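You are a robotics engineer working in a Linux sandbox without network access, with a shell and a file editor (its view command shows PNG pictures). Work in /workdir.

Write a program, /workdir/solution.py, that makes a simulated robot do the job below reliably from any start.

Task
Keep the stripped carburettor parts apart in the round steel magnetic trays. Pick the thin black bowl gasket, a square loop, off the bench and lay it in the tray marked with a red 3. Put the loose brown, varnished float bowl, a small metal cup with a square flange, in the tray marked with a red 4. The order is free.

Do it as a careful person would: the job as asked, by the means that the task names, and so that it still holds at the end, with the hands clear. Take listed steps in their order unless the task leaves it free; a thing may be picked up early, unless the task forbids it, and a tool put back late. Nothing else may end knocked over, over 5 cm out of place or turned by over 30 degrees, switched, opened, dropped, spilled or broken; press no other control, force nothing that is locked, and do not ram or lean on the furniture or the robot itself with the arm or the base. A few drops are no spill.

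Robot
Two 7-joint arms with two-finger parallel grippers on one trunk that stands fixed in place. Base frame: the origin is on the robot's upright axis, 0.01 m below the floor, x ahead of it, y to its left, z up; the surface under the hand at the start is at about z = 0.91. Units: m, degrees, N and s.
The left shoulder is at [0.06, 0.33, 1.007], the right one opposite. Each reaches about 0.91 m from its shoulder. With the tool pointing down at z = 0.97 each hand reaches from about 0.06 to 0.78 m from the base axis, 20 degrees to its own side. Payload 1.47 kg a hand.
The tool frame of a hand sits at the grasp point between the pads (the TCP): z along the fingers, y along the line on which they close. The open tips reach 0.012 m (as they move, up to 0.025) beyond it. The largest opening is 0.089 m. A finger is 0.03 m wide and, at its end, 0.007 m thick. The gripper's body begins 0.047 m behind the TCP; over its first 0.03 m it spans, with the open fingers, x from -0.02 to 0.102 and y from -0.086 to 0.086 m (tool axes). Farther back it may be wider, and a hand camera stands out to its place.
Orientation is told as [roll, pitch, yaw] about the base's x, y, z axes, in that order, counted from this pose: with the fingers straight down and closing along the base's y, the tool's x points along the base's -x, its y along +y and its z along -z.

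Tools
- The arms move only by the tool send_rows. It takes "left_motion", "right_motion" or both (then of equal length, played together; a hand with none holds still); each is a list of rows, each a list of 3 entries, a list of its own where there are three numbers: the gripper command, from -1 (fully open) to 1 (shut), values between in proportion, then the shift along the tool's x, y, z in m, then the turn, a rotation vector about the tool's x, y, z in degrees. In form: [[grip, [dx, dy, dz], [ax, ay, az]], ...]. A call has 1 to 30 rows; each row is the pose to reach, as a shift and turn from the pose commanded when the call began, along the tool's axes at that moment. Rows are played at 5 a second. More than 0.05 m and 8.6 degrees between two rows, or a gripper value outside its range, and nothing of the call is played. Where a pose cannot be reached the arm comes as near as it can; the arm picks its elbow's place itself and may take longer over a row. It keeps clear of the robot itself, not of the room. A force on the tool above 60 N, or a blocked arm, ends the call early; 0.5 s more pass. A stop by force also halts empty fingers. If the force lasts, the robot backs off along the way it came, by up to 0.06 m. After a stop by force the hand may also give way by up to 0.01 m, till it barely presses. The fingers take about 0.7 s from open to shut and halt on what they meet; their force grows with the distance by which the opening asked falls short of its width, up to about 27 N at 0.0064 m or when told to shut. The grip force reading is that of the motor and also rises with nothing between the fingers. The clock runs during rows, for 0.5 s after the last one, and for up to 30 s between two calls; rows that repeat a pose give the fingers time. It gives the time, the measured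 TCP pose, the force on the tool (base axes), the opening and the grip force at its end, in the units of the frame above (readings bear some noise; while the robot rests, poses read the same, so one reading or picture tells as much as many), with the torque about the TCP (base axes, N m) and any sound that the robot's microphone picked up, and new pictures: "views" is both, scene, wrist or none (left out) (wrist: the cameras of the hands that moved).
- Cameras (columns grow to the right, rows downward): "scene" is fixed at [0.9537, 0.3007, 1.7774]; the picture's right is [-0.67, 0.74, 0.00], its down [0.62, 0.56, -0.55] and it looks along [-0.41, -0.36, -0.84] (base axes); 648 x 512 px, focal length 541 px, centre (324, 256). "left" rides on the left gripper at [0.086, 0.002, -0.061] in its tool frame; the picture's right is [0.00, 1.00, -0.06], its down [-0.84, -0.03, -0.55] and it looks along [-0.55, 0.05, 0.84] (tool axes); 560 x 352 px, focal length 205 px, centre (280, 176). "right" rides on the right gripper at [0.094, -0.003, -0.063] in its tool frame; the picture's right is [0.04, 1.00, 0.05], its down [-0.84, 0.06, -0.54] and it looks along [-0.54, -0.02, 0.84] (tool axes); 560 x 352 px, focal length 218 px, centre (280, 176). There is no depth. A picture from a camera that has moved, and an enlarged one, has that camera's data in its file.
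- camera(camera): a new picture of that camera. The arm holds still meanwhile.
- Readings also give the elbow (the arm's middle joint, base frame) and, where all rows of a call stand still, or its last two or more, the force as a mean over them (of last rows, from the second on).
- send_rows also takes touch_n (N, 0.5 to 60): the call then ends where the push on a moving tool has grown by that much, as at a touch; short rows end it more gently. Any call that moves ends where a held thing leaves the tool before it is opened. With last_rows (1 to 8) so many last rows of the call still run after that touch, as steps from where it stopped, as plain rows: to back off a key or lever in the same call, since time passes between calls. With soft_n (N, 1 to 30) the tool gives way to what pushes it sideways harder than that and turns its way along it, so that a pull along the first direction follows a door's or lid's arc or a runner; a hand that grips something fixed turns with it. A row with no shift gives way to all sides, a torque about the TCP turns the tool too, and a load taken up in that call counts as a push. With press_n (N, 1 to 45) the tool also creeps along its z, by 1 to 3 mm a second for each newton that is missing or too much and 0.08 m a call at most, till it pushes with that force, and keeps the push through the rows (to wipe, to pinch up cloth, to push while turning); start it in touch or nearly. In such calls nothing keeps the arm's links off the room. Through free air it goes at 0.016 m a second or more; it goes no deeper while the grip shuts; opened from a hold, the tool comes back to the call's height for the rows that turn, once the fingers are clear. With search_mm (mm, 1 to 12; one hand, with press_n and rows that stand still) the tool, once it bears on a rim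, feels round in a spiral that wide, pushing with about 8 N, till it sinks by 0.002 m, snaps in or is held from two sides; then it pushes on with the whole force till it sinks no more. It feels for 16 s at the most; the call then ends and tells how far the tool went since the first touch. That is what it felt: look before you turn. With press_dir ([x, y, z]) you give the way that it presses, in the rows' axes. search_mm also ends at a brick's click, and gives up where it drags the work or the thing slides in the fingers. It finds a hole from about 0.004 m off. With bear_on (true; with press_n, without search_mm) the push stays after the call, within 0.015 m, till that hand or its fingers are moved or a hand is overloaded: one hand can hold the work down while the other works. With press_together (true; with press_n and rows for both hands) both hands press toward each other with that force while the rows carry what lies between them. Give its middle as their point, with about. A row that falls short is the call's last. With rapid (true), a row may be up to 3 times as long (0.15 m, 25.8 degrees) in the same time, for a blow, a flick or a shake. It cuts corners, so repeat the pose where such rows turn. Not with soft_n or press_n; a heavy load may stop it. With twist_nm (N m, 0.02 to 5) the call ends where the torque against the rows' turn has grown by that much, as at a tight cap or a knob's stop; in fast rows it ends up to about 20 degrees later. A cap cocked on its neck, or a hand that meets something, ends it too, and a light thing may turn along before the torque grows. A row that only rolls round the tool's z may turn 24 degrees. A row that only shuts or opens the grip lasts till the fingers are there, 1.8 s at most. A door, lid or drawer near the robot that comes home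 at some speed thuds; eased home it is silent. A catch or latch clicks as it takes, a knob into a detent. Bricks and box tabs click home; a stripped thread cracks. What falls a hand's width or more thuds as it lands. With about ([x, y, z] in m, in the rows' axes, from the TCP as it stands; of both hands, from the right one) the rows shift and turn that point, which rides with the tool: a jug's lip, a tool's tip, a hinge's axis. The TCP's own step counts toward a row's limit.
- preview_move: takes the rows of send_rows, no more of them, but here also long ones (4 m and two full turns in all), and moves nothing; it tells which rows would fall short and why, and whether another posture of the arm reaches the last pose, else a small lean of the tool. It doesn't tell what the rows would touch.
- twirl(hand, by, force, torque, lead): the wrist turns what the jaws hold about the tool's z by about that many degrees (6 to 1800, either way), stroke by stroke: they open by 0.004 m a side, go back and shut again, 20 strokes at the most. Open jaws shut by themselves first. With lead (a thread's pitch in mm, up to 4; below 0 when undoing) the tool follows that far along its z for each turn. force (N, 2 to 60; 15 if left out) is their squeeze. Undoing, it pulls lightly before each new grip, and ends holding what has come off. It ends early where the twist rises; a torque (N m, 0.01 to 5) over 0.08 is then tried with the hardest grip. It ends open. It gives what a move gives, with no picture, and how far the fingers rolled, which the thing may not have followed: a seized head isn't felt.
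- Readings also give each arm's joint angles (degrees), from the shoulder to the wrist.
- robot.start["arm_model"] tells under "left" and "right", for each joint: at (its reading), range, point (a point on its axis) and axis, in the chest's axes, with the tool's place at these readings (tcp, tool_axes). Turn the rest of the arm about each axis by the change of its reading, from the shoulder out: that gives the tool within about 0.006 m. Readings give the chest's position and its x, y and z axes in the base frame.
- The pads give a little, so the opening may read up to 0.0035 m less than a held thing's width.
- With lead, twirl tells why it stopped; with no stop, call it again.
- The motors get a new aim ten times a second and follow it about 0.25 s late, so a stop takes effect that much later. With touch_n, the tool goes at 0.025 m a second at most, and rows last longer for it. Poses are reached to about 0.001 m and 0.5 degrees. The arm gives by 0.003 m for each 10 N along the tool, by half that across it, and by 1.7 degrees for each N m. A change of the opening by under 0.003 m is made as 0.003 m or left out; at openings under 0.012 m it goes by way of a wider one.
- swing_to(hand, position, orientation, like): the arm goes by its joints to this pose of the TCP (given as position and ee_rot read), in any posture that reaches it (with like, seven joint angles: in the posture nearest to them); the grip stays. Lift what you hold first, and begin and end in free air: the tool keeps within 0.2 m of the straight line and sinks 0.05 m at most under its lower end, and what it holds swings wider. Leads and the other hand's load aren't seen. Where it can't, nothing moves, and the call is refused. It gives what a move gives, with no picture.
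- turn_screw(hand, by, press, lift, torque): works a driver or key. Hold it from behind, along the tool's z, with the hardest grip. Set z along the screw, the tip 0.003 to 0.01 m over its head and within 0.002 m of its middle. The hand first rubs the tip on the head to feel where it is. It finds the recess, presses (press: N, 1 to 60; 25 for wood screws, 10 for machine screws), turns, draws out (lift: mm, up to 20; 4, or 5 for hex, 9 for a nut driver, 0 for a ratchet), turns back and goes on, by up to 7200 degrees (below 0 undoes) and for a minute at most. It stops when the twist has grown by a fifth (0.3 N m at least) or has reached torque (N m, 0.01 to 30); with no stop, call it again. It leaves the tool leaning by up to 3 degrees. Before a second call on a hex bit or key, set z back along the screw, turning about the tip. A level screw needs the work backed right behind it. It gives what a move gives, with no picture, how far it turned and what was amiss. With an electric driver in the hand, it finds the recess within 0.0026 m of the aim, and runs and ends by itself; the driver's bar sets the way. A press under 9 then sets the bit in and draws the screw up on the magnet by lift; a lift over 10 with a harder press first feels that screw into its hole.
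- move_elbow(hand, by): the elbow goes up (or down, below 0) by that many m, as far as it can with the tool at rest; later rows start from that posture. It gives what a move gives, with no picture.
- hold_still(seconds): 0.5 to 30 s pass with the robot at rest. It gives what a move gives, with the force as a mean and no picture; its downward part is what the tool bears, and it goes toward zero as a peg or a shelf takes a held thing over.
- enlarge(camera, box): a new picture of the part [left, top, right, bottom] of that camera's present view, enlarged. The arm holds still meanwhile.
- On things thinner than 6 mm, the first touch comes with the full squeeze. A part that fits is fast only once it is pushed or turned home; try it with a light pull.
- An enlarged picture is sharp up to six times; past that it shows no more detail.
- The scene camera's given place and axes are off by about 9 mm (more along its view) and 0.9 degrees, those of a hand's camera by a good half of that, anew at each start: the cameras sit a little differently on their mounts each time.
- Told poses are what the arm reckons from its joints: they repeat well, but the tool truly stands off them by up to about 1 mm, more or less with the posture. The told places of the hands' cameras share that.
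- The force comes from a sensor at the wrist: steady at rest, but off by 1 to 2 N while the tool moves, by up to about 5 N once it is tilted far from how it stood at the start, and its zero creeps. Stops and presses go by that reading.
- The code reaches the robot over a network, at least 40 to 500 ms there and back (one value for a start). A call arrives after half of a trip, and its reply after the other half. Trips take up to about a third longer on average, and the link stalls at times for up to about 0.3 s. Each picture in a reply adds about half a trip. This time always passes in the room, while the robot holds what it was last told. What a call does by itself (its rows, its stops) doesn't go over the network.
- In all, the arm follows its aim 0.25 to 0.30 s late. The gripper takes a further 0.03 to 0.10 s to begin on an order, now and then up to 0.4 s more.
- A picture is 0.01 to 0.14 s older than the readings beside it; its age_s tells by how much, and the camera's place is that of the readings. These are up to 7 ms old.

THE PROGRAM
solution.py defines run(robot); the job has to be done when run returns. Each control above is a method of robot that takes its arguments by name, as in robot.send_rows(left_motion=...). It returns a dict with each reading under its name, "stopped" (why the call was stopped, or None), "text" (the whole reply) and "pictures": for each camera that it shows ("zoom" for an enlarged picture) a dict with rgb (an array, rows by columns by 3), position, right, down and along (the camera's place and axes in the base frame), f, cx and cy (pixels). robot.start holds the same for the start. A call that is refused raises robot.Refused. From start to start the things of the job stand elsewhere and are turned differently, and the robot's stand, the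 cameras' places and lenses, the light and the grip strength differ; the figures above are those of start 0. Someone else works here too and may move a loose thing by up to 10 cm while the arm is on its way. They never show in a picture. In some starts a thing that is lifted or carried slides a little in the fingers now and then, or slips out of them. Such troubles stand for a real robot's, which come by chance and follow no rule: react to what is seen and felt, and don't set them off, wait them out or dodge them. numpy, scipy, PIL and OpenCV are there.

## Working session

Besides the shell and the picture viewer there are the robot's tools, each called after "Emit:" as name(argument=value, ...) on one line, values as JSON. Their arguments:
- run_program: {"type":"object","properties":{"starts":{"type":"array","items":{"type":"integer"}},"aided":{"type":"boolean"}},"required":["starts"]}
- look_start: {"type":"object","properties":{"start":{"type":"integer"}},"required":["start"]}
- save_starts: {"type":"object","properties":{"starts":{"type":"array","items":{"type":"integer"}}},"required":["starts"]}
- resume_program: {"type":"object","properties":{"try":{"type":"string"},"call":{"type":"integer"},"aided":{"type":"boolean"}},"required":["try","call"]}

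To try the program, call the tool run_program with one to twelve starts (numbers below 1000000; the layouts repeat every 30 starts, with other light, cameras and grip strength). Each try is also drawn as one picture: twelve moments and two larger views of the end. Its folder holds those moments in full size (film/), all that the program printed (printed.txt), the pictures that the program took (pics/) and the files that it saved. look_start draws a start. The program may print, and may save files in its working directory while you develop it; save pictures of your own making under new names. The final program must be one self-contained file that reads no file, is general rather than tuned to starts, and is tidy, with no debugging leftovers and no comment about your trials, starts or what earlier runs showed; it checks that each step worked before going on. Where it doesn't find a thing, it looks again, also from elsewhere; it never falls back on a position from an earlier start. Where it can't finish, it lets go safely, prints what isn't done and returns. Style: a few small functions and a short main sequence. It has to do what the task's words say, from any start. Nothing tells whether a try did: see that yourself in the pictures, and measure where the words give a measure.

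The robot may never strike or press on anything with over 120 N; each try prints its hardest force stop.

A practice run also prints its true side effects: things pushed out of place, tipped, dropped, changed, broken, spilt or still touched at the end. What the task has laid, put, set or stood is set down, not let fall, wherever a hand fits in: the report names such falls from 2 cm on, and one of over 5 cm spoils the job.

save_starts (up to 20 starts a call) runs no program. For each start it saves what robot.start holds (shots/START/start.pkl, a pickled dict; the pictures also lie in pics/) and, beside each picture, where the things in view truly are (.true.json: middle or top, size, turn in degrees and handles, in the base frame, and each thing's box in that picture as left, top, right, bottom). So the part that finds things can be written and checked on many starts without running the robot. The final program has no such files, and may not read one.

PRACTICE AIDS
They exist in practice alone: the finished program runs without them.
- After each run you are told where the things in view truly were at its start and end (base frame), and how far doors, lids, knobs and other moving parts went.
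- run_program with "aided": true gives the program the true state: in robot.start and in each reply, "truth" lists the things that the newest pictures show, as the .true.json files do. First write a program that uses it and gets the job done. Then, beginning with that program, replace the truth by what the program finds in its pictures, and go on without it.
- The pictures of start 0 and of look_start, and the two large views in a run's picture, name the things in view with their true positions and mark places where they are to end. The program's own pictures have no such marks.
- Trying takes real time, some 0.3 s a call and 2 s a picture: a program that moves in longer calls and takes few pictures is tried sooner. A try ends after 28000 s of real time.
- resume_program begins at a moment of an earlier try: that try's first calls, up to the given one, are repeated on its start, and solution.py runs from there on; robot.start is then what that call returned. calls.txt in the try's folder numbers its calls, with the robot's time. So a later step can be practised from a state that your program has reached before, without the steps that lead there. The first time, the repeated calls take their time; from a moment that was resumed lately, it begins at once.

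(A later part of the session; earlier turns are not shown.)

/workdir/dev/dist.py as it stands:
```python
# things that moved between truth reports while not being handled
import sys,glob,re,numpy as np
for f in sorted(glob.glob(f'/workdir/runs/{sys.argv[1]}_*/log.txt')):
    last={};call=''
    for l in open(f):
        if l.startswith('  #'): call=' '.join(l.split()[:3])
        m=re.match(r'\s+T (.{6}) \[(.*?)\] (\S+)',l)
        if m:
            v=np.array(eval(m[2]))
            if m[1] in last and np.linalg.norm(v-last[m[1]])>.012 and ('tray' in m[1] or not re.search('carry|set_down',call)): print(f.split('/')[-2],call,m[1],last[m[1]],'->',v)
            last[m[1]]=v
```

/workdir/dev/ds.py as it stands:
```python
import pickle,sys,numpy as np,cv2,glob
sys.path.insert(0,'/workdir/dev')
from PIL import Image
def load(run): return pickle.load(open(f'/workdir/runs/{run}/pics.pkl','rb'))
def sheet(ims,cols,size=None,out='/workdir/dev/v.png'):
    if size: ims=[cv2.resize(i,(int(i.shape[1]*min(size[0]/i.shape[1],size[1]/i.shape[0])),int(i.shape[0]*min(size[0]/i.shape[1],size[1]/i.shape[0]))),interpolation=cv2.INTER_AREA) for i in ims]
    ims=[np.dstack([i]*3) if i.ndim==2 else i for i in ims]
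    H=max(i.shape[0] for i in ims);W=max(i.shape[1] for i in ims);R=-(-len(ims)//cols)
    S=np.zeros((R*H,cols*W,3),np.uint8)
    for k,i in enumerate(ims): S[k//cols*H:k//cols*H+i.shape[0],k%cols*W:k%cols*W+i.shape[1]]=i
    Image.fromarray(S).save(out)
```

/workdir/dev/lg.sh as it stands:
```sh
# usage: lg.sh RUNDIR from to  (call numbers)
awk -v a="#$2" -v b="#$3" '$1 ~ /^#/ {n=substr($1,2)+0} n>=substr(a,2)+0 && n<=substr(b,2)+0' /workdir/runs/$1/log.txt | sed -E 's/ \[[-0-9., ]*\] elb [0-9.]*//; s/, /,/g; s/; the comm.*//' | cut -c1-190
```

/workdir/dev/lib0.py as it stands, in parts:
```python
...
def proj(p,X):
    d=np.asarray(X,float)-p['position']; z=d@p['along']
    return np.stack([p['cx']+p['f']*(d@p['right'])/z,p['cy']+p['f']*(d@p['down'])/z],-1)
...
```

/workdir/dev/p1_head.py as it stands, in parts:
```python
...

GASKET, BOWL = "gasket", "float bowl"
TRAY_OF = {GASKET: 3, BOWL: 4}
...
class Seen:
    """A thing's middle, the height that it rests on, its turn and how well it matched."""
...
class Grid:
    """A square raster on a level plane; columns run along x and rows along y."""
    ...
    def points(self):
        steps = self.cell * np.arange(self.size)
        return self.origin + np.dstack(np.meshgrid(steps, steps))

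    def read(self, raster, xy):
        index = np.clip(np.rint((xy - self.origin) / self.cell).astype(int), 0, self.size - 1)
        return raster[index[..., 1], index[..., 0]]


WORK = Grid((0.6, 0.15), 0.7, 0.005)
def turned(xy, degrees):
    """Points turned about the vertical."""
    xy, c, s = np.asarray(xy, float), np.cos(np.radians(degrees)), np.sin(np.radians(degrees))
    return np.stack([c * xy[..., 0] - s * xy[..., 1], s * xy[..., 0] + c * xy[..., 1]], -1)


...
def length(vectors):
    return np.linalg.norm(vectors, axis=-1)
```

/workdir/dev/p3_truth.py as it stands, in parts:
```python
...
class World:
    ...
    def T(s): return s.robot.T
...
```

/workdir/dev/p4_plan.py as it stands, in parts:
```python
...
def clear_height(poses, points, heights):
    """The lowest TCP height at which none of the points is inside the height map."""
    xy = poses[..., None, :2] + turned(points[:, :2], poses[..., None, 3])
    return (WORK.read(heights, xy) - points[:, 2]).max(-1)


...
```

```bash
cd /workdir
python3 -c "
import sys; sys.path.insert(0,'dev')
from ds import *
A=[];B=[]
for d in sorted(glob.glob('runs/018_*')):
    P=load(d[5:])
    z=[p for p in P if p['tag']=='zfloat bowl']
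    for p in [z[0],z[-2],z[-1]]:
        i=p['pic']['rgb'];h,w=i.shape[:2]; A.append(cv2.resize(i[:,(w-h)//2:(w+h)//2],(160,160),interpolation=cv2.INTER_AREA))
    if d[-3:] in('307','316','329'): B+=[p['pic']['rgb'] for p in P if p['tag']=='far']+[p['pic']['rgb'] for p in P if p['tag']=='near'][:1]
sheet(A,9); sheet(B,3,(450,283),'dev/v2.png')
"
```

```text
(no output)
```

View /workdir/dev/v.png

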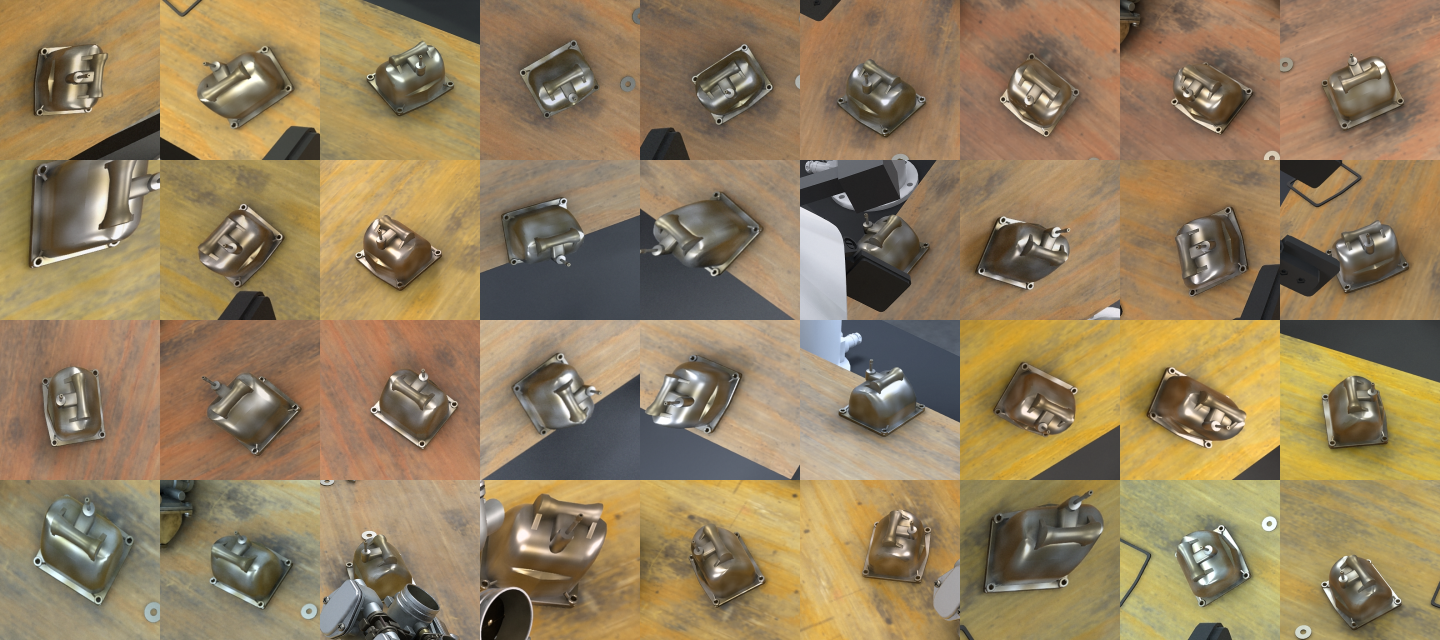

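View /workdir/dev/v2.png

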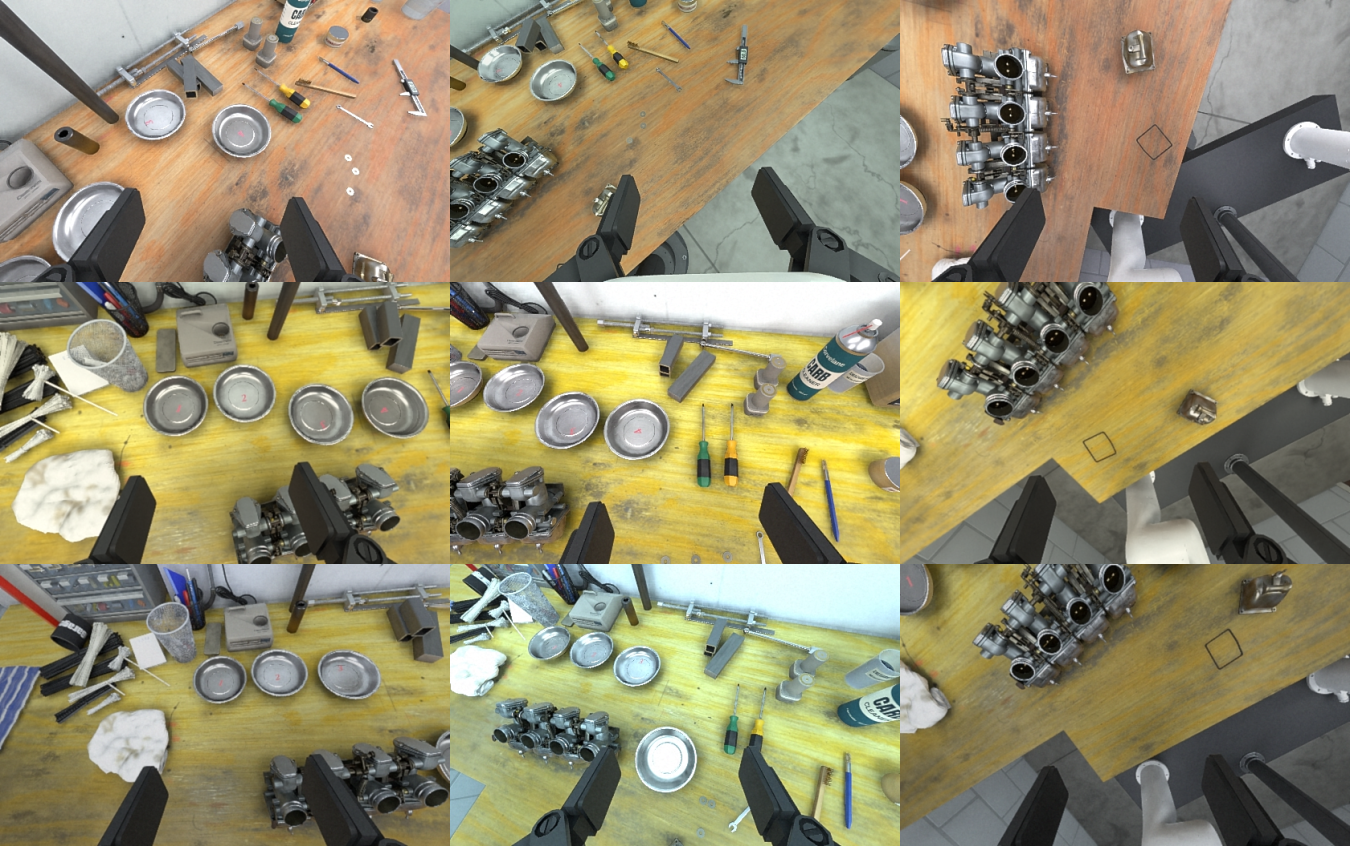

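```bash
cd /workdir
python3 -c "
import sys; sys.path.insert(0,'dev')
from ds import *
from lib0 import proj
def rect(p,c,z,yaw,half,cell):
    s=np.arange(-half,half+1e-9,cell); X,Y=np.meshgrid(s,-s); a=np.radians(yaw)
    P=np.dstack([c[0]+X*np.cos(a)-Y*np.sin(a),c[1]+X*np.sin(a)+Y*np.cos(a),0*X+z])
    return cv2.remap(p['rgb'],proj(p,P).astype(np.float32),None,cv2.INTER_CUBIC)
A=[];D=[]
for d in ('302','303','307','322'):
    P=load('018_start'+d)
    z=[p for p in P if p['tag']=='zfloat bowl']; t=z[0]['T']['spare float bowl']
    p=min(z,key=lambda p:np.linalg.norm(np.array(p['pic']['position'][:2])-t['centre'][:2])/(p['pic']['position'][2]-.9))
    i=rect(p['pic'],t['centre'],t['centre'][2]-.026,t['yaw'],.05,.0003)
    for k in range(11): i[:6,min(333,round(k*33.33))]=255; i[min(333,round(k*33.33)),:6]=255
    A.append(i)
    for p in [p for p in P if p['tag'].startswith('ztray') and p['cam']=='left']:
        q=p['pic']; h,w=q['rgb'].shape[:2]; r=np.array(q['along'])+np.array(q['right'])*(w/2-q['cx'])/q['f']+np.array(q['down'])*(h/2-q['cy'])/q['f']
        zf=p['T']['magnetic tray 3']['top'][2]; c=q['position']+r*(zf-q['position'][2])/r[2]
        i=rect(q,c,zf,0,.055,.0004).astype(float); red=cv2.GaussianBlur(i[...,0]-i[...,1]-abs(i[...,1]-i[...,2]),(0,0),12); y,x=np.unravel_index(red.argmax(),red.shape)
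        c=c[:2]+np.array([x-137.5,137.5-y])*.0004
        n=p['tag'][-1]; yaw=p['T']['magnetic tray '+n]['yaw'] if n!='x' else 0
        D.append(rect(q,c,zf,yaw,.016,.0002))
sheet(A,4); a=np.array(Image.open('dev/v.png')); sheet(D,8); b=np.array(Image.open('dev/v.png')); sheet([a,b],1)
"
```

```text
(no output)
```

View /workdir/dev/v.png

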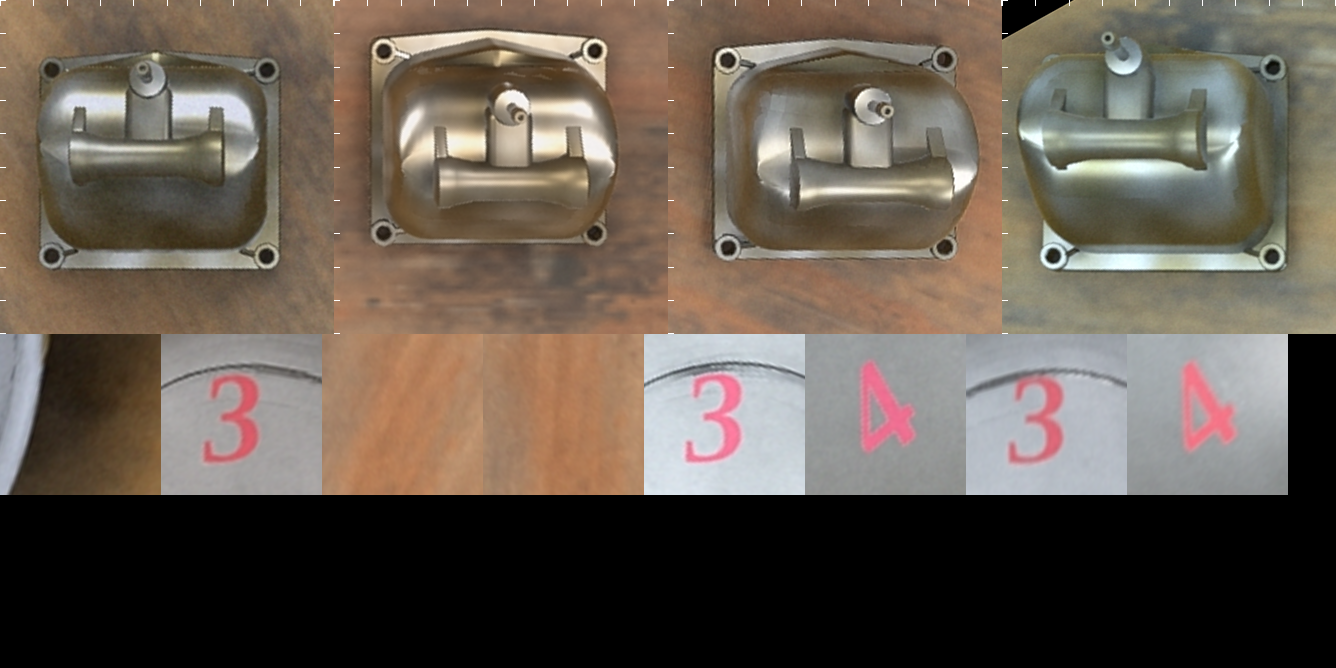

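```bash
cd /workdir && cat > dev/p3_see.py <<'EOF'
# ---------------------------------------------------------------- pictures

def pixels(picture, xy, z):
    rays = np.insert(np.asarray(xy, float), 2, z, -1) - picture["position"]
    depth = np.maximum(rays @ picture["along"], 1e-3)[..., None]
    return rays @ np.c_[picture["right"], picture["down"]] * picture["f"] / depth + (picture["cx"], picture["cy"])


def top_view(picture, image, grid, z, border=cv2.BORDER_CONSTANT):
    """An image as from straight above, true to scale for whatever lies at height z."""
    where = pixels(picture, grid.points(), z).astype(np.float32)
    return cv2.remap(image.astype(np.float32), where, None, cv2.INTER_LINEAR, borderMode=border)


def blurred(image, sigma):
    return cv2.GaussianBlur(image.astype(np.float32), (0, 0), sigma)


def tones(picture):
    """Colours on a log scale, where differences do not depend on the light."""
    return np.log(picture["rgb"].astype(np.float32) + 12)


def wood(picture):
    """Where a picture shows the smooth, warm-coloured bench."""
    smooth = blurred(tones(picture), 1)
    warmth = np.clip(100 * (smooth @ (0.7, 0.3, -1)) + 80, 0, 255).astype(np.uint8)
    busy = blurred(length(np.dstack(np.gradient(smooth.mean(2)))), 1.5) > 0.045
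    return (warmth > cv2.threshold(warmth, 0, 1, cv2.THRESH_OTSU)[0] - 3) & ~busy


def line_field(picture, grid, z, dark_lines):
    """Edges, or thin dark lines, in a top view: complex numbers of size up to 1, at twice the line's angle."""
    view = blurred(top_view(picture, tones(picture), grid, z, cv2.BORDER_REPLICATE), 0.8)
    if dark_lines:
        window = np.ones((2 * round(0.004 / grid.cell) + 1,) * 2)
        dy, dx = np.gradient(blurred(cv2.morphologyEx(view.max(2), cv2.MORPH_BLACKHAT, window), 0.001 / grid.cell))
        ddy, ddx = np.gradient(dx + 1j * dy)
        field, faint = ddx + 1j * ddy, 15 * grid.cell
    else:
        dy, dx = np.gradient(view, axis=(0, 1))
        field, faint = ((dx + 1j * dy) ** 2).mean(2), 0.04 ** 2
    return -field / (abs(field) + faint) * top_view(picture, np.ones(picture["rgb"].shape[:2]), grid, z)


def dashes(*corners, spacing=0.005):
    """Short pieces (start, end) along a closed polygon."""
    pieces = []
    for start, end in zip(corners, corners[1:] + corners[:1]):
        marks = np.linspace(start, end, 2 + int(length(np.subtract(end, start)) / spacing))
        pieces += zip(marks, marks[1:])
    return np.array(pieces)


def circle(radius, pieces, middle=(0, 0)):
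    return dashes(*(middle + turned((radius, 0), np.arange(pieces) * 360 / pieces)), spacing=1)


OUTLINES = {
    GASKET: dashes((-0.033, -0.0293), (0.033, -0.0293), (0.033, 0.0293), (-0.033, 0.0293)),
    BOWL: np.vstack([dashes((-0.036, -0.0323), (0.036, -0.0323), (0.036, 0.0323), (-0.036, 0.0323))]
                    + [circle(0.0026, 6, (x, y)) for x in (-0.0324, 0.0324) for y in (-0.028, 0.028)]),
    TRAY: circle(0.0745, 72),
}
OUTLINE_HEIGHT = {GASKET: 0.001, BOWL: 0.003, TRAY: 0.034}


def middles_and_angles(pieces):
    run = (pieces[..., 1, :] - pieces[..., 0, :]) @ (1, 1j)
    return pieces.mean(-2), (run / abs(run)) ** 2


def peaks(scores, yaws, grid, z, count):
    """The best separate places in a stack of score maps, one map for each turn."""
    best, found = np.max(scores, 0), []
    for _ in range(count):
        row, column = np.unravel_index(best.argmax(), best.shape)
        yaw = yaws[np.argmax([score[row, column] for score in scores])]
        found.append(Seen(grid.origin + grid.cell * np.array((column, row)), z, yaw, best[row, column]))
        cv2.circle(best, (int(column), int(row)), round(0.03 / grid.cell), -1, -1)
    return found


def match(picture, name, grid, z, count=1):
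    """Places in the grid where the picture shows the outline of this thing lying level at height z."""
    field = line_field(picture, grid, z + OUTLINE_HEIGHT[name], name == GASKET)
    stamp = Grid((0, 0), length(OUTLINES[name]).max() + grid.cell, grid.cell)
    yaws, scores = range(0, 180, 180 if name == TRAY else round(3000 * grid.cell)), []
    for yaw in yaws:
        middles, angles = middles_and_angles(turned(OUTLINES[name], yaw))
        kernel = np.zeros((stamp.size, stamp.size), complex)
        np.add.at(kernel, stamp.index(middles), angles / len(angles))
        scores.append(sum(cv2.filter2D(part(field).astype(np.float32), -1, part(kernel)) for part in (np.real, np.imag)))
    return peaks(scores, yaws, grid, z, count)
EOF
python3 - <<'EOF'
s=open('/workdir/dev/p1_head.py').read()
s=s.replace('GASKET, BOWL = "gasket", "float bowl"','GASKET, BOWL, TRAY = "gasket", "float bowl", "tray"')
s=s.replace('''    def read(self, raster, xy):
        index = np.clip(np.rint((xy - self.origin) / self.cell).astype(int), 0, self.size - 1)
        return raster[index[..., 1], index[..., 0]]
''','''    def index(self, xy):
        cells = np.clip(np.rint((xy - self.origin) / self.cell).astype(int), 0, self.size - 1)
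        return cells[..., 1], cells[..., 0]
''')
open('/workdir/dev/p1_head.py','w').write(s)
s=open('/workdir/dev/p4_plan.py').read()
s=s.replace("WORK.read(heights, xy)","heights[WORK.index(xy)]")
open('/workdir/dev/p4_plan.py','w').write(s)
EOF
cat >> dev/ds.py <<'EOF'
def code(*parts):
    import types; m=types.ModuleType('sol'); sys.modules['sol']=m
    exec('\n'.join(open(f'/workdir/dev/{p}.py').read() for p in parts),m.__dict__); return m
NAMES={'gasket':'hardened old gasket','float bowl':'spare float bowl'}
def runs(*ids): return [d.split('/')[-1] for i in ids for d in sorted(glob.glob(f'/workdir/runs/{i}*'))]
EOF
cat > dev/t1.py <<'EOF'
from ds import *
import time
S=code('p1_head','p3_see')
G=S.Grid((.55,.05),.45,.002)
for r in runs('018'):
    P=[p for p in load(r) if p['tag'] in('near','far','survey')]; T=P[-1]['T']; t0=time.time()
    for name in NAMES:
        xy=np.array(T[NAMES[name]]['centre'][:2]); o=[]
        for p in P:
            c=S.match(p['pic'],name,G,.9,6); k=[i for i,s in enumerate(c) if S.length(s.xy-xy)<.035]
            f=max(s.score for s in c if S.length(s.xy-xy)>=.035)
            o.append((f'{k[0]}:{100*c[k[0]].score:2.0f}' if k else '-   ')+f'/{100*f:2.0f}')
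        print(r[-3:],name[:3],' '.join(o),end=' || ')
    print(round(time.time()-t0))
EOF
cd dev && python3 t1.py
```

```text
301 gas 0:54/31 0:46/24 -   /32 -   /30 0:55/32 0:42/31 -   /58 || 301 flo 1:42/57 1:33/57 -   /31 -   /37 1:41/56 -   /57 -   /62 || 7
302 gas 0:58/24 0:61/26 -   /39 -   /29 0:66/29 0:61/34 1:32/37 || 302 flo -   /53 2:33/56 -   /36 -   /35 -   /62 1:37/56 3:35/47 || 7
303 gas 0:57/33 0:53/25 -   /38 -   /34 0:57/33 0:53/31 0:58/32 || 303 flo -   /46 2:30/41 -   /38 0:39/33 -   /49 -   /42 2:37/53 || 7
304 gas 0:51/32 0:54/30 -   /29 -   /30 -   /31 0:37/35 0:64/28 || 304 flo 1:41/44 1:45/57 -   /37 -   /36 0:46/43 1:41/44 3:36/58 || 7
305 gas -   /28 0:46/27 -   /29 0:41/26 0:43/38 0:39/32 0:63/31 || 305 flo 2:32/43 1:40/52 -   /37 -   /49 2:42/45 2:34/50 4:35/63 || 7
306 gas 0:45/33 0:58/27 -   /33 -   /32 0:46/29 0:60/36 0:35/27 || 306 flo 2:36/40 1:48/55 -   /32 -   /34 5:35/46 1:43/49 0:40/40 || 7
307 gas 0:49/39 0:54/33 -   /32 -   /31 0:40/36 0:53/43 0:54/39 || 307 flo 5:35/48 -   /53 -   /40 -   /38 2:37/44 3:43/54 -   /57 || 7
308 gas 0:34/29 0:53/26 -   /34 -   /35 0:30/27 -   /34 0:56/32 || 308 flo 5:31/45 1:37/50 -   /33 -   /35 1:41/42 1:36/38 -   /59 || 7
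316 gas 0:52/32 -   /30 -   /31 -   /30 0:53/32 -   /29 0:50/30 || 316 flo 5:34/54 0:44/30 -   /37 -   /36 2:36/53 2:36/38 1:40/51 || 7
322 gas 0:60/33 0:60/21 -   /29 -   /28 0:58/32 0:61/29 0:69/29 || 322 flo -   /54 2:33/61 -   /36 0:41/35 -   /58 3:34/60 -   /58 || 7
328 gas 0:46/28 0:55/20 -   /35 -   /29 0:47/31 0:57/32 0:66/30 || 328 flo -   /39 -   /44 -   /38 0:47/35 -   /52 1:39/57 1:36/62 || 6
329 gas 0:58/32 0:51/29 -   /28 -   /31 0:61/32 0:50/31 0:51/31 || 329 flo -   /64 1:47/56 -   /37 -   /36 -   /64 1:37/57 4:34/52 || 7
```

```bash
cd /workdir && ls dev runs | head -100 && cat dev/p1_head.py dev/p2_arm.py
```

```text
dev:
an4.py
dist.py
ds.py
exp1.py
exp2.py
exp3.py
exp4.py
lg.sh
lib0.py
m.py
m0.png
m12.png
m18.png
m24.png
m6.png
mock.py
mont.py
p1_head.py
p2_arm.py
p3_see.py
p3_truth.py
p4_plan.py
p5_act.py
p9_spy.py
pp.sh
sum.sh
t1.py
v.png
v2.png

runs:
003_start0
004_start0
005_start0
006_start0
007_start0
007_start30
007_start60
008_start0
009_start0
010_start0
010_start10
010_start15
010_start23
011_start0
012_start0
012_start10
012_start15
012_start23
013_start23
014_start113
014_start143
014_start173
014_start23
014_start53
014_start83
015_start113
015_start143
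015_start53
015_start83
016_start113
016_start143
016_start173
016_start83
017_start113
017_start143
017_start23
017_start83
018_start301
018_start302
018_start303
018_start304
018_start305
018_start306
018_start307
018_start308
018_start316
018_start322
018_start328
018_start329
"""Lay the bowl gasket in tray 3 and the loose float bowl in tray 4.

The trays stand at the edge of the arms' reach, so a part is picked up with the
hand already leaning, carried level and low round the carburettor bank, and set
down by touch. A hand's pose is (x, y, z, heading, lean): its camera faces the
heading, and its fingers lean that way from the vertical.
"""
from dataclasses import dataclass

import cv2
import numpy as np
from scipy import ndimage
from scipy.spatial.transform import Rotation

GASKET, BOWL, TRAY = "gasket", "float bowl", "tray"
TRAY_OF = {GASKET: 3, BOWL: 4}

TRAY_RADIUS, TRAY_FLOOR, TRAY_RIM = 0.075, 0.0115, 0.037
BANK_HALF_LENGTH = 0.15
BANK_PROFILE = ((0.03, 0.045, 0.066, 0.085, 0.086), (0.128, 0.122, 0.085, 0.03, 0.0))  # half width, height
BOWL_HEIGHT = 0.058

FULL_OPENING = 0.0888
WRIST_REACH = 0.645
TOOL_DOWN = np.diag([-1.0, 1.0, -1.0])
UP = np.array([0.0, 0.0, 1.0, 0.0, 0.0])


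class Failed(Exception):
    """A step did not work out."""


@dataclass
class Seen:
    """A thing's middle, the height that it rests on, its turn and how well it matched."""
    xy: np.ndarray
    z: float
    yaw: float = 0.0
    score: float = 0.0


class Grid:
    """A square raster on a level plane; columns run along x and rows along y."""

    def __init__(self, middle, half, cell):
        self.cell, self.size = cell, 2 * round(half / cell) + 1
        self.origin = np.asarray(middle, float) - cell * (self.size // 2)

    def points(self):
        steps = self.cell * np.arange(self.size)
        return self.origin + np.dstack(np.meshgrid(steps, steps))

    def index(self, xy):
        cells = np.clip(np.rint((xy - self.origin) / self.cell).astype(int), 0, self.size - 1)
        return cells[..., 1], cells[..., 0]


WORK = Grid((0.6, 0.15), 0.7, 0.005)


def turned(xy, degrees):
    """Points turned about the vertical."""
    xy, c, s = np.asarray(xy, float), np.cos(np.radians(degrees)), np.sin(np.radians(degrees))
    return np.stack([c * xy[..., 0] - s * xy[..., 1], s * xy[..., 0] + c * xy[..., 1]], -1)


def wrapped(degrees):
    return (degrees + 180.0) % 360.0 - 180.0


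def length(vectors):
    return np.linalg.norm(vectors, axis=-1)


# ---------------------------------------------------------------- arms

def tool_axes(heading, lean):
    turn = Rotation.from_euler("yz", [-lean, heading], degrees=True)
    return turn.as_matrix() @ np.diag([1.0, -1.0, -1.0])


class Arm:
    def __init__(self, robot, side):
        self.robot, self.side, self.reading = robot, side, robot.start
        self.sign = 1 if side == "left" else -1
        self.shoulder = np.add(robot.start["chest position"], robot.start["arm_model"][side]["point"][0])
        self.grip = -1.0

    def read(self, name):
        return np.array(self.reading[f"{self.side}_{name}"])

    def axes(self):
        return Rotation.from_euler("xyz", self.read("ee_rot"), degrees=True).as_matrix() @ TOOL_DOWN

    def bearing(self, places):
        """The direction from the shoulder to these places."""
        return np.degrees(np.arctan2(places[..., 1] - self.shoulder[1], places[..., 0] - self.shoulder[0]))

    def unwound(self, heading, place):
        """The same heading, counted so that the wrist is turned by under half a turn."""
        return self.bearing(place) + wrapped(heading - self.bearing(place))

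    def pose(self):
        place, axes = self.read("position"), self.axes()
        heading, lean = np.degrees(np.arctan2([axes[0, 1], axes[2, 0]], [-axes[1, 1], -axes[2, 2]]))
        return np.array([*place, self.unwound(heading, place), lean])

    def stretch(self, poses):
        """How far the wrist joint is from the shoulder in these poses."""
        heading, lean = np.radians(poses[..., 3]), np.radians(poses[..., 4])
        along = np.stack([np.sin(lean) * np.cos(heading), np.sin(lean) * np.sin(heading), -np.cos(lean)], -1)
        flange = poses[..., :3] - 0.247 * along - self.shoulder
        return np.hypot((flange * along).sum(-1), length(np.cross(flange, along)) - 0.076)

    def drawn_in(self, pose):
        """The pose, drawn toward the shoulder as far as the reach demands."""
        excess = max(self.stretch(pose) - WRIST_REACH, 0.0)
        return np.r_[pose[:2] - turned((1.05 * excess, 0), self.bearing(pose)), pose[2:]]

    def motion(self, poses):
        place, axes = self.read("position"), self.axes()
        return {f"{self.side}_motion": [
            [self.grip, (axes.T @ (self.drawn_in(pose)[:3] - place)).tolist(),
             Rotation.from_matrix(axes.T @ tool_axes(*pose[3:])).as_rotvec(degrees=True).tolist()]
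            for pose in poses]}

    def can_follow(self, poses):
        try:
            return "fall short" not in self.robot.preview_move(**self.motion(poses))["text"]
        except self.robot.Refused:
            return False

    def move(self, *poses, step=0.04, **options):
        """Go through the poses at an even pace; gives the reason if it was stopped."""
        way = np.array([self.pose(), *poses])
        legs = np.diff(way, axis=0)
        marks = np.r_[0, np.cumsum(np.maximum(length(legs[:, :3]) / step, length(legs[:, 3:]) / 7) + 1e-6)]
        ticks = np.linspace(0, marks[-1], int(np.ceil(marks[-1])) + 1)[1:]
        rows = np.column_stack([np.interp(ticks, marks, column) for column in way.T])
        for batch in np.array_split(rows, -(-len(rows) // 30)):
            self.reading = self.robot.send_rows(**self.motion(batch), **options)
            if self.reading["stopped"]:
                return self.reading["stopped"]
        return None

    def go(self, *poses, **options):
        """A move that must not be stopped."""
        stopped = self.move(*poses, **options)
        if stopped:
            raise Failed(stopped)

    def set_opening(self, opening):
        self.grip = float(np.clip(1 - 2 * opening / FULL_OPENING, -1, 1))
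        self.reading = self.robot.send_rows(**{f"{self.side}_motion": [[self.grip, [0, 0, 0], [0, 0, 0]]]})

    def rise(self, z):
        pose = self.pose()
        if pose[2] < z - 0.005:
            self.move(pose + (z - pose[2]) * UP)

    def swing(self, pose):
        """Go through free air to a pose, ending with the elbow up."""
        turn = Rotation.from_matrix(tool_axes(*pose[3:]) @ TOOL_DOWN).as_euler("xyz", degrees=True)
        posture = [-self.sign * float(self.bearing(pose)), -40, 0, 130, 0, 60, 0]
        try:
            self.reading = self.robot.swing_to(hand=self.side, position=pose[:3].tolist(),
                                               orientation=turn.tolist(), like=posture)
        except self.robot.Refused:
            self.move(pose)
```

```bash
cd /workdir && cat dev/p3_truth.py dev/p3_see.py
```

```text
NAMES={GASKET:'hardened old gasket',BOWL:'spare float bowl'}
LOOKOUTS=[(0.42,0.36,1.2,-25,45)]
FAR={'left':(0.62,0.42,1.2,0,50),'right':(0.6,-0.1,1.2,15,50)}
NEAR={'left':(0.38,0.2,1.2,-30,15),'right':(0.38,-0.2,1.2,30,15)}
def pixels(p,X):
    d=np.asarray(X,float)-p['position']; z=d@p['along']
    return np.stack([p['cx']+p['f']*(d@p['right'])/z,p['cy']+p['f']*(d@p['down'])/z],-1)
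class World:
    def __init__(s,robot):
        s.robot=robot; s.arms=[Arm(robot,'left'),Arm(robot,'right')]; s.bench=.9; s.doubt=.013; s.parts={}
    def T(s): return s.robot.T
    def zoom(s,cam,p,X,rad):
        u=pixels(p,X); k=p['f']*rad/((np.array(X)-p['position'])@p['along']); H,W=p['rgb'].shape[:2]
        if 0<u[0]<W and 0<u[1]<H and k>0: s.robot.enlarge(camera=cam,box=[int(max(0,u[0]-k)),int(max(0,u[1]-k)),int(min(W,u[0]+k)),int(min(H,u[1]+k))])
    def park(s,but=None):
        for a in s.arms:
            P=np.array(LOOKOUTS[0])*[1,a.sign,1,a.sign,1]
            if a is not but and length(a.pose()[:3]-P[:3])>.02: a.rise(s.bench+.21); a.swing(P)
    def survey(s):
        s.park(); T=s.T()
        for tag,L in (('near',NEAR),('far',FAR),('survey',None)):
            if L:
                for a in s.arms: a.move(np.array(L[a.side],float))
            else: s.park()
            for c in ('left','right')+(() if L else ('scene',)):
                s.robot.tag=tag; p=s.robot.camera(camera=c)['pictures'][c]
                if tag=='far' or c=='scene':
                    for n in (3,4): s.robot.tag=f'ztray{n}'; s.zoom(c,p,T[f'magnetic tray {n}']['top'],.09)
                    for xy in s.others(): s.robot.tag='ztrayx'; s.zoom(c,p,[*xy,.912],.09)
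                if tag!='far': s.robot.tag='z'+BOWL; s.zoom(c,p,T[NAMES[BOWL]]['centre'],.085)
        s.trays={n:Seen(np.array(T[f'magnetic tray {n}']['top'][:2]),s.bench+TRAY_FLOOR) for n in (3,4)}
        for k,xy in enumerate(s.others()): s.trays[10+k]=Seen(xy,s.bench+TRAY_FLOOR)
        b=T['carburettor bank']; s.bank=Seen(np.array(b['centre'][:2]),s.bench,b['yaw'])
        for n in NAMES: s.get(n)
    def others(s):
        o=[]
        for p in s.robot.pics:
            for t in p['trays']:
                if all(length(np.array(t['centre'][:2])-q)>.05 for q in o): o.append(np.array(t['centre'][:2]))
        return o
    def get(s,n):
        t=s.T()[NAMES[n]]; xy=np.array(t['centre'][:2]); s.parts[n]=Seen(xy,s.support(xy),t['yaw']); return s.parts[n]
    def find(s,n):
        for a in s.arms:
            if a.pose()[2]<1.15: s.robot.tag='after '+n; s.robot.camera(camera=a.side); s.robot.camera(camera='scene')
        return s.get(n)
    def look(s,cam,n,xy):
        s.robot.tag='hover '+n; s.robot.camera(camera=cam); return s.get(n)
    def check_tray(s,cam,n):
        s.robot.tag=f'overtray{n}'; s.robot.camera(camera=cam); s.trays[n].xy=np.array(s.T()[f'magnetic tray {n}']['top'][:2]); return s.trays[n]
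    def in_tray(s,n): return length(s.parts[n].xy-s.trays[TRAY_OF[n]].xy)<.025
    def support(s,xy): return s.bench+TRAY_FLOOR*any(length(t.xy-xy)<.05 for t in s.trays.values())
    def felt(s,dz):
        if abs(dz)<s.doubt: s.bench+=dz; s.doubt=.004
        for t in s.trays.values(): t.z=s.bench+TRAY_FLOOR
    def heights(s,name,margin):
        P=WORK.points(); H=np.zeros(P.shape[:2])
        for t in s.trays.values(): H[length(P-t.xy)<TRAY_RADIUS+margin]=TRAY_RIM
        if name!=BOWL and s.parts.get(BOWL): b=s.parts[BOWL]; H[length(P-b.xy)<.045+margin]=b.z-s.bench+BOWL_HEIGHT
        Q=np.abs(turned(P-s.bank.xy,-s.bank.yaw))-margin; H=np.maximum(H,np.interp(Q[...,1],*BANK_PROFILE)*(Q[...,0]<BANK_HALF_LENGTH))
        return H+s.bench
    def free_spot(s,name):
        P=WORK.points()[s.heights(name,.12)<=s.bench]; return Seen(P[np.argmin(length(P-(.45,0)))],s.bench)

# ---------------------------------------------------------------- pictures

def pixels(picture, xy, z):
    rays = np.insert(np.asarray(xy, float), 2, z, -1) - picture["position"]
    depth = np.maximum(rays @ picture["along"], 1e-3)[..., None]
    return rays @ np.c_[picture["right"], picture["down"]] * picture["f"] / depth + (picture["cx"], picture["cy"])


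def top_view(picture, image, grid, z, border=cv2.BORDER_CONSTANT):
    """An image as from straight above, true to scale for whatever lies at height z."""
    where = pixels(picture, grid.points(), z).astype(np.float32)
    return cv2.remap(image.astype(np.float32), where, None, cv2.INTER_LINEAR, borderMode=border)


def blurred(image, sigma):
    return cv2.GaussianBlur(image.astype(np.float32), (0, 0), sigma)


def tones(picture):
    """Colours on a log scale, where differences do not depend on the light."""
    return np.log(picture["rgb"].astype(np.float32) + 12)


def wood(picture):
    """Where a picture shows the smooth, warm-coloured bench."""
    smooth = blurred(tones(picture), 1)
    warmth = np.clip(100 * (smooth @ (0.7, 0.3, -1)) + 80, 0, 255).astype(np.uint8)
    busy = blurred(length(np.dstack(np.gradient(smooth.mean(2)))), 1.5) > 0.045
    return (warmth > cv2.threshold(warmth, 0, 1, cv2.THRESH_OTSU)[0] - 3) & ~busy


def line_field(picture, grid, z, dark_lines):
    """Edges, or thin dark lines, in a top view: complex numbers of size up to 1, at twice the line's angle."""
    view = blurred(top_view(picture, tones(picture), grid, z, cv2.BORDER_REPLICATE), 0.8)
    if dark_lines:
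        window = np.ones((2 * round(0.004 / grid.cell) + 1,) * 2)
        dy, dx = np.gradient(blurred(cv2.morphologyEx(view.max(2), cv2.MORPH_BLACKHAT, window), 0.001 / grid.cell))
        ddy, ddx = np.gradient(dx + 1j * dy)
        field, faint = ddx + 1j * ddy, 15 * grid.cell
    else:
        dy, dx = np.gradient(view, axis=(0, 1))
        field, faint = ((dx + 1j * dy) ** 2).mean(2), 0.04 ** 2
    return -field / (abs(field) + faint) * top_view(picture, np.ones(picture["rgb"].shape[:2]), grid, z)


def dashes(*corners, spacing=0.005):
    """Short pieces (start, end) along a closed polygon."""
    pieces = []
    for start, end in zip(corners, corners[1:] + corners[:1]):
        marks = np.linspace(start, end, 2 + int(length(np.subtract(end, start)) / spacing))
        pieces += zip(marks, marks[1:])
    return np.array(pieces)


def circle(radius, pieces, middle=(0, 0)):
    return dashes(*(middle + turned((radius, 0), np.arange(pieces) * 360 / pieces)), spacing=1)


OUTLINES = {
    GASKET: dashes((-0.033, -0.0293), (0.033, -0.0293), (0.033, 0.0293), (-0.033, 0.0293)),
    BOWL: np.vstack([dashes((-0.036, -0.0323), (0.036, -0.0323), (0.036, 0.0323), (-0.036, 0.0323))]
                    + [circle(0.0026, 6, (x, y)) for x in (-0.0324, 0.0324) for y in (-0.028, 0.028)]),
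    TRAY: circle(0.0745, 72),
}
OUTLINE_HEIGHT = {GASKET: 0.001, BOWL: 0.003, TRAY: 0.034}


def middles_and_angles(pieces):
    run = (pieces[..., 1, :] - pieces[..., 0, :]) @ (1, 1j)
    return pieces.mean(-2), (run / abs(run)) ** 2


def peaks(scores, yaws, grid, z, count):
    """The best separate places in a stack of score maps, one map for each turn."""
    best, found = np.max(scores, 0), []
    for _ in range(count):
        row, column = np.unravel_index(best.argmax(), best.shape)
        yaw = yaws[np.argmax([score[row, column] for score in scores])]
        found.append(Seen(grid.origin + grid.cell * np.array((column, row)), z, yaw, best[row, column]))
        cv2.circle(best, (int(column), int(row)), round(0.03 / grid.cell), -1, -1)
    return found


def match(picture, name, grid, z, count=1):
    """Places in the grid where the picture shows the outline of this thing lying level at height z."""
    field = line_field(picture, grid, z + OUTLINE_HEIGHT[name], name == GASKET)
    stamp = Grid((0, 0), length(OUTLINES[name]).max() + grid.cell, grid.cell)
    yaws, scores = range(0, 180, 180 if name == TRAY else round(3000 * grid.cell)), []
    for yaw in yaws:
        middles, angles = middles_and_angles(turned(OUTLINES[name], yaw))
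        kernel = np.zeros((stamp.size, stamp.size), complex)
        np.add.at(kernel, stamp.index(middles), angles / len(angles))
        scores.append(sum(cv2.filter2D(part(field).astype(np.float32), -1, part(kernel)) for part in (np.real, np.imag)))
    return peaks(scores, yaws, grid, z, count)
```

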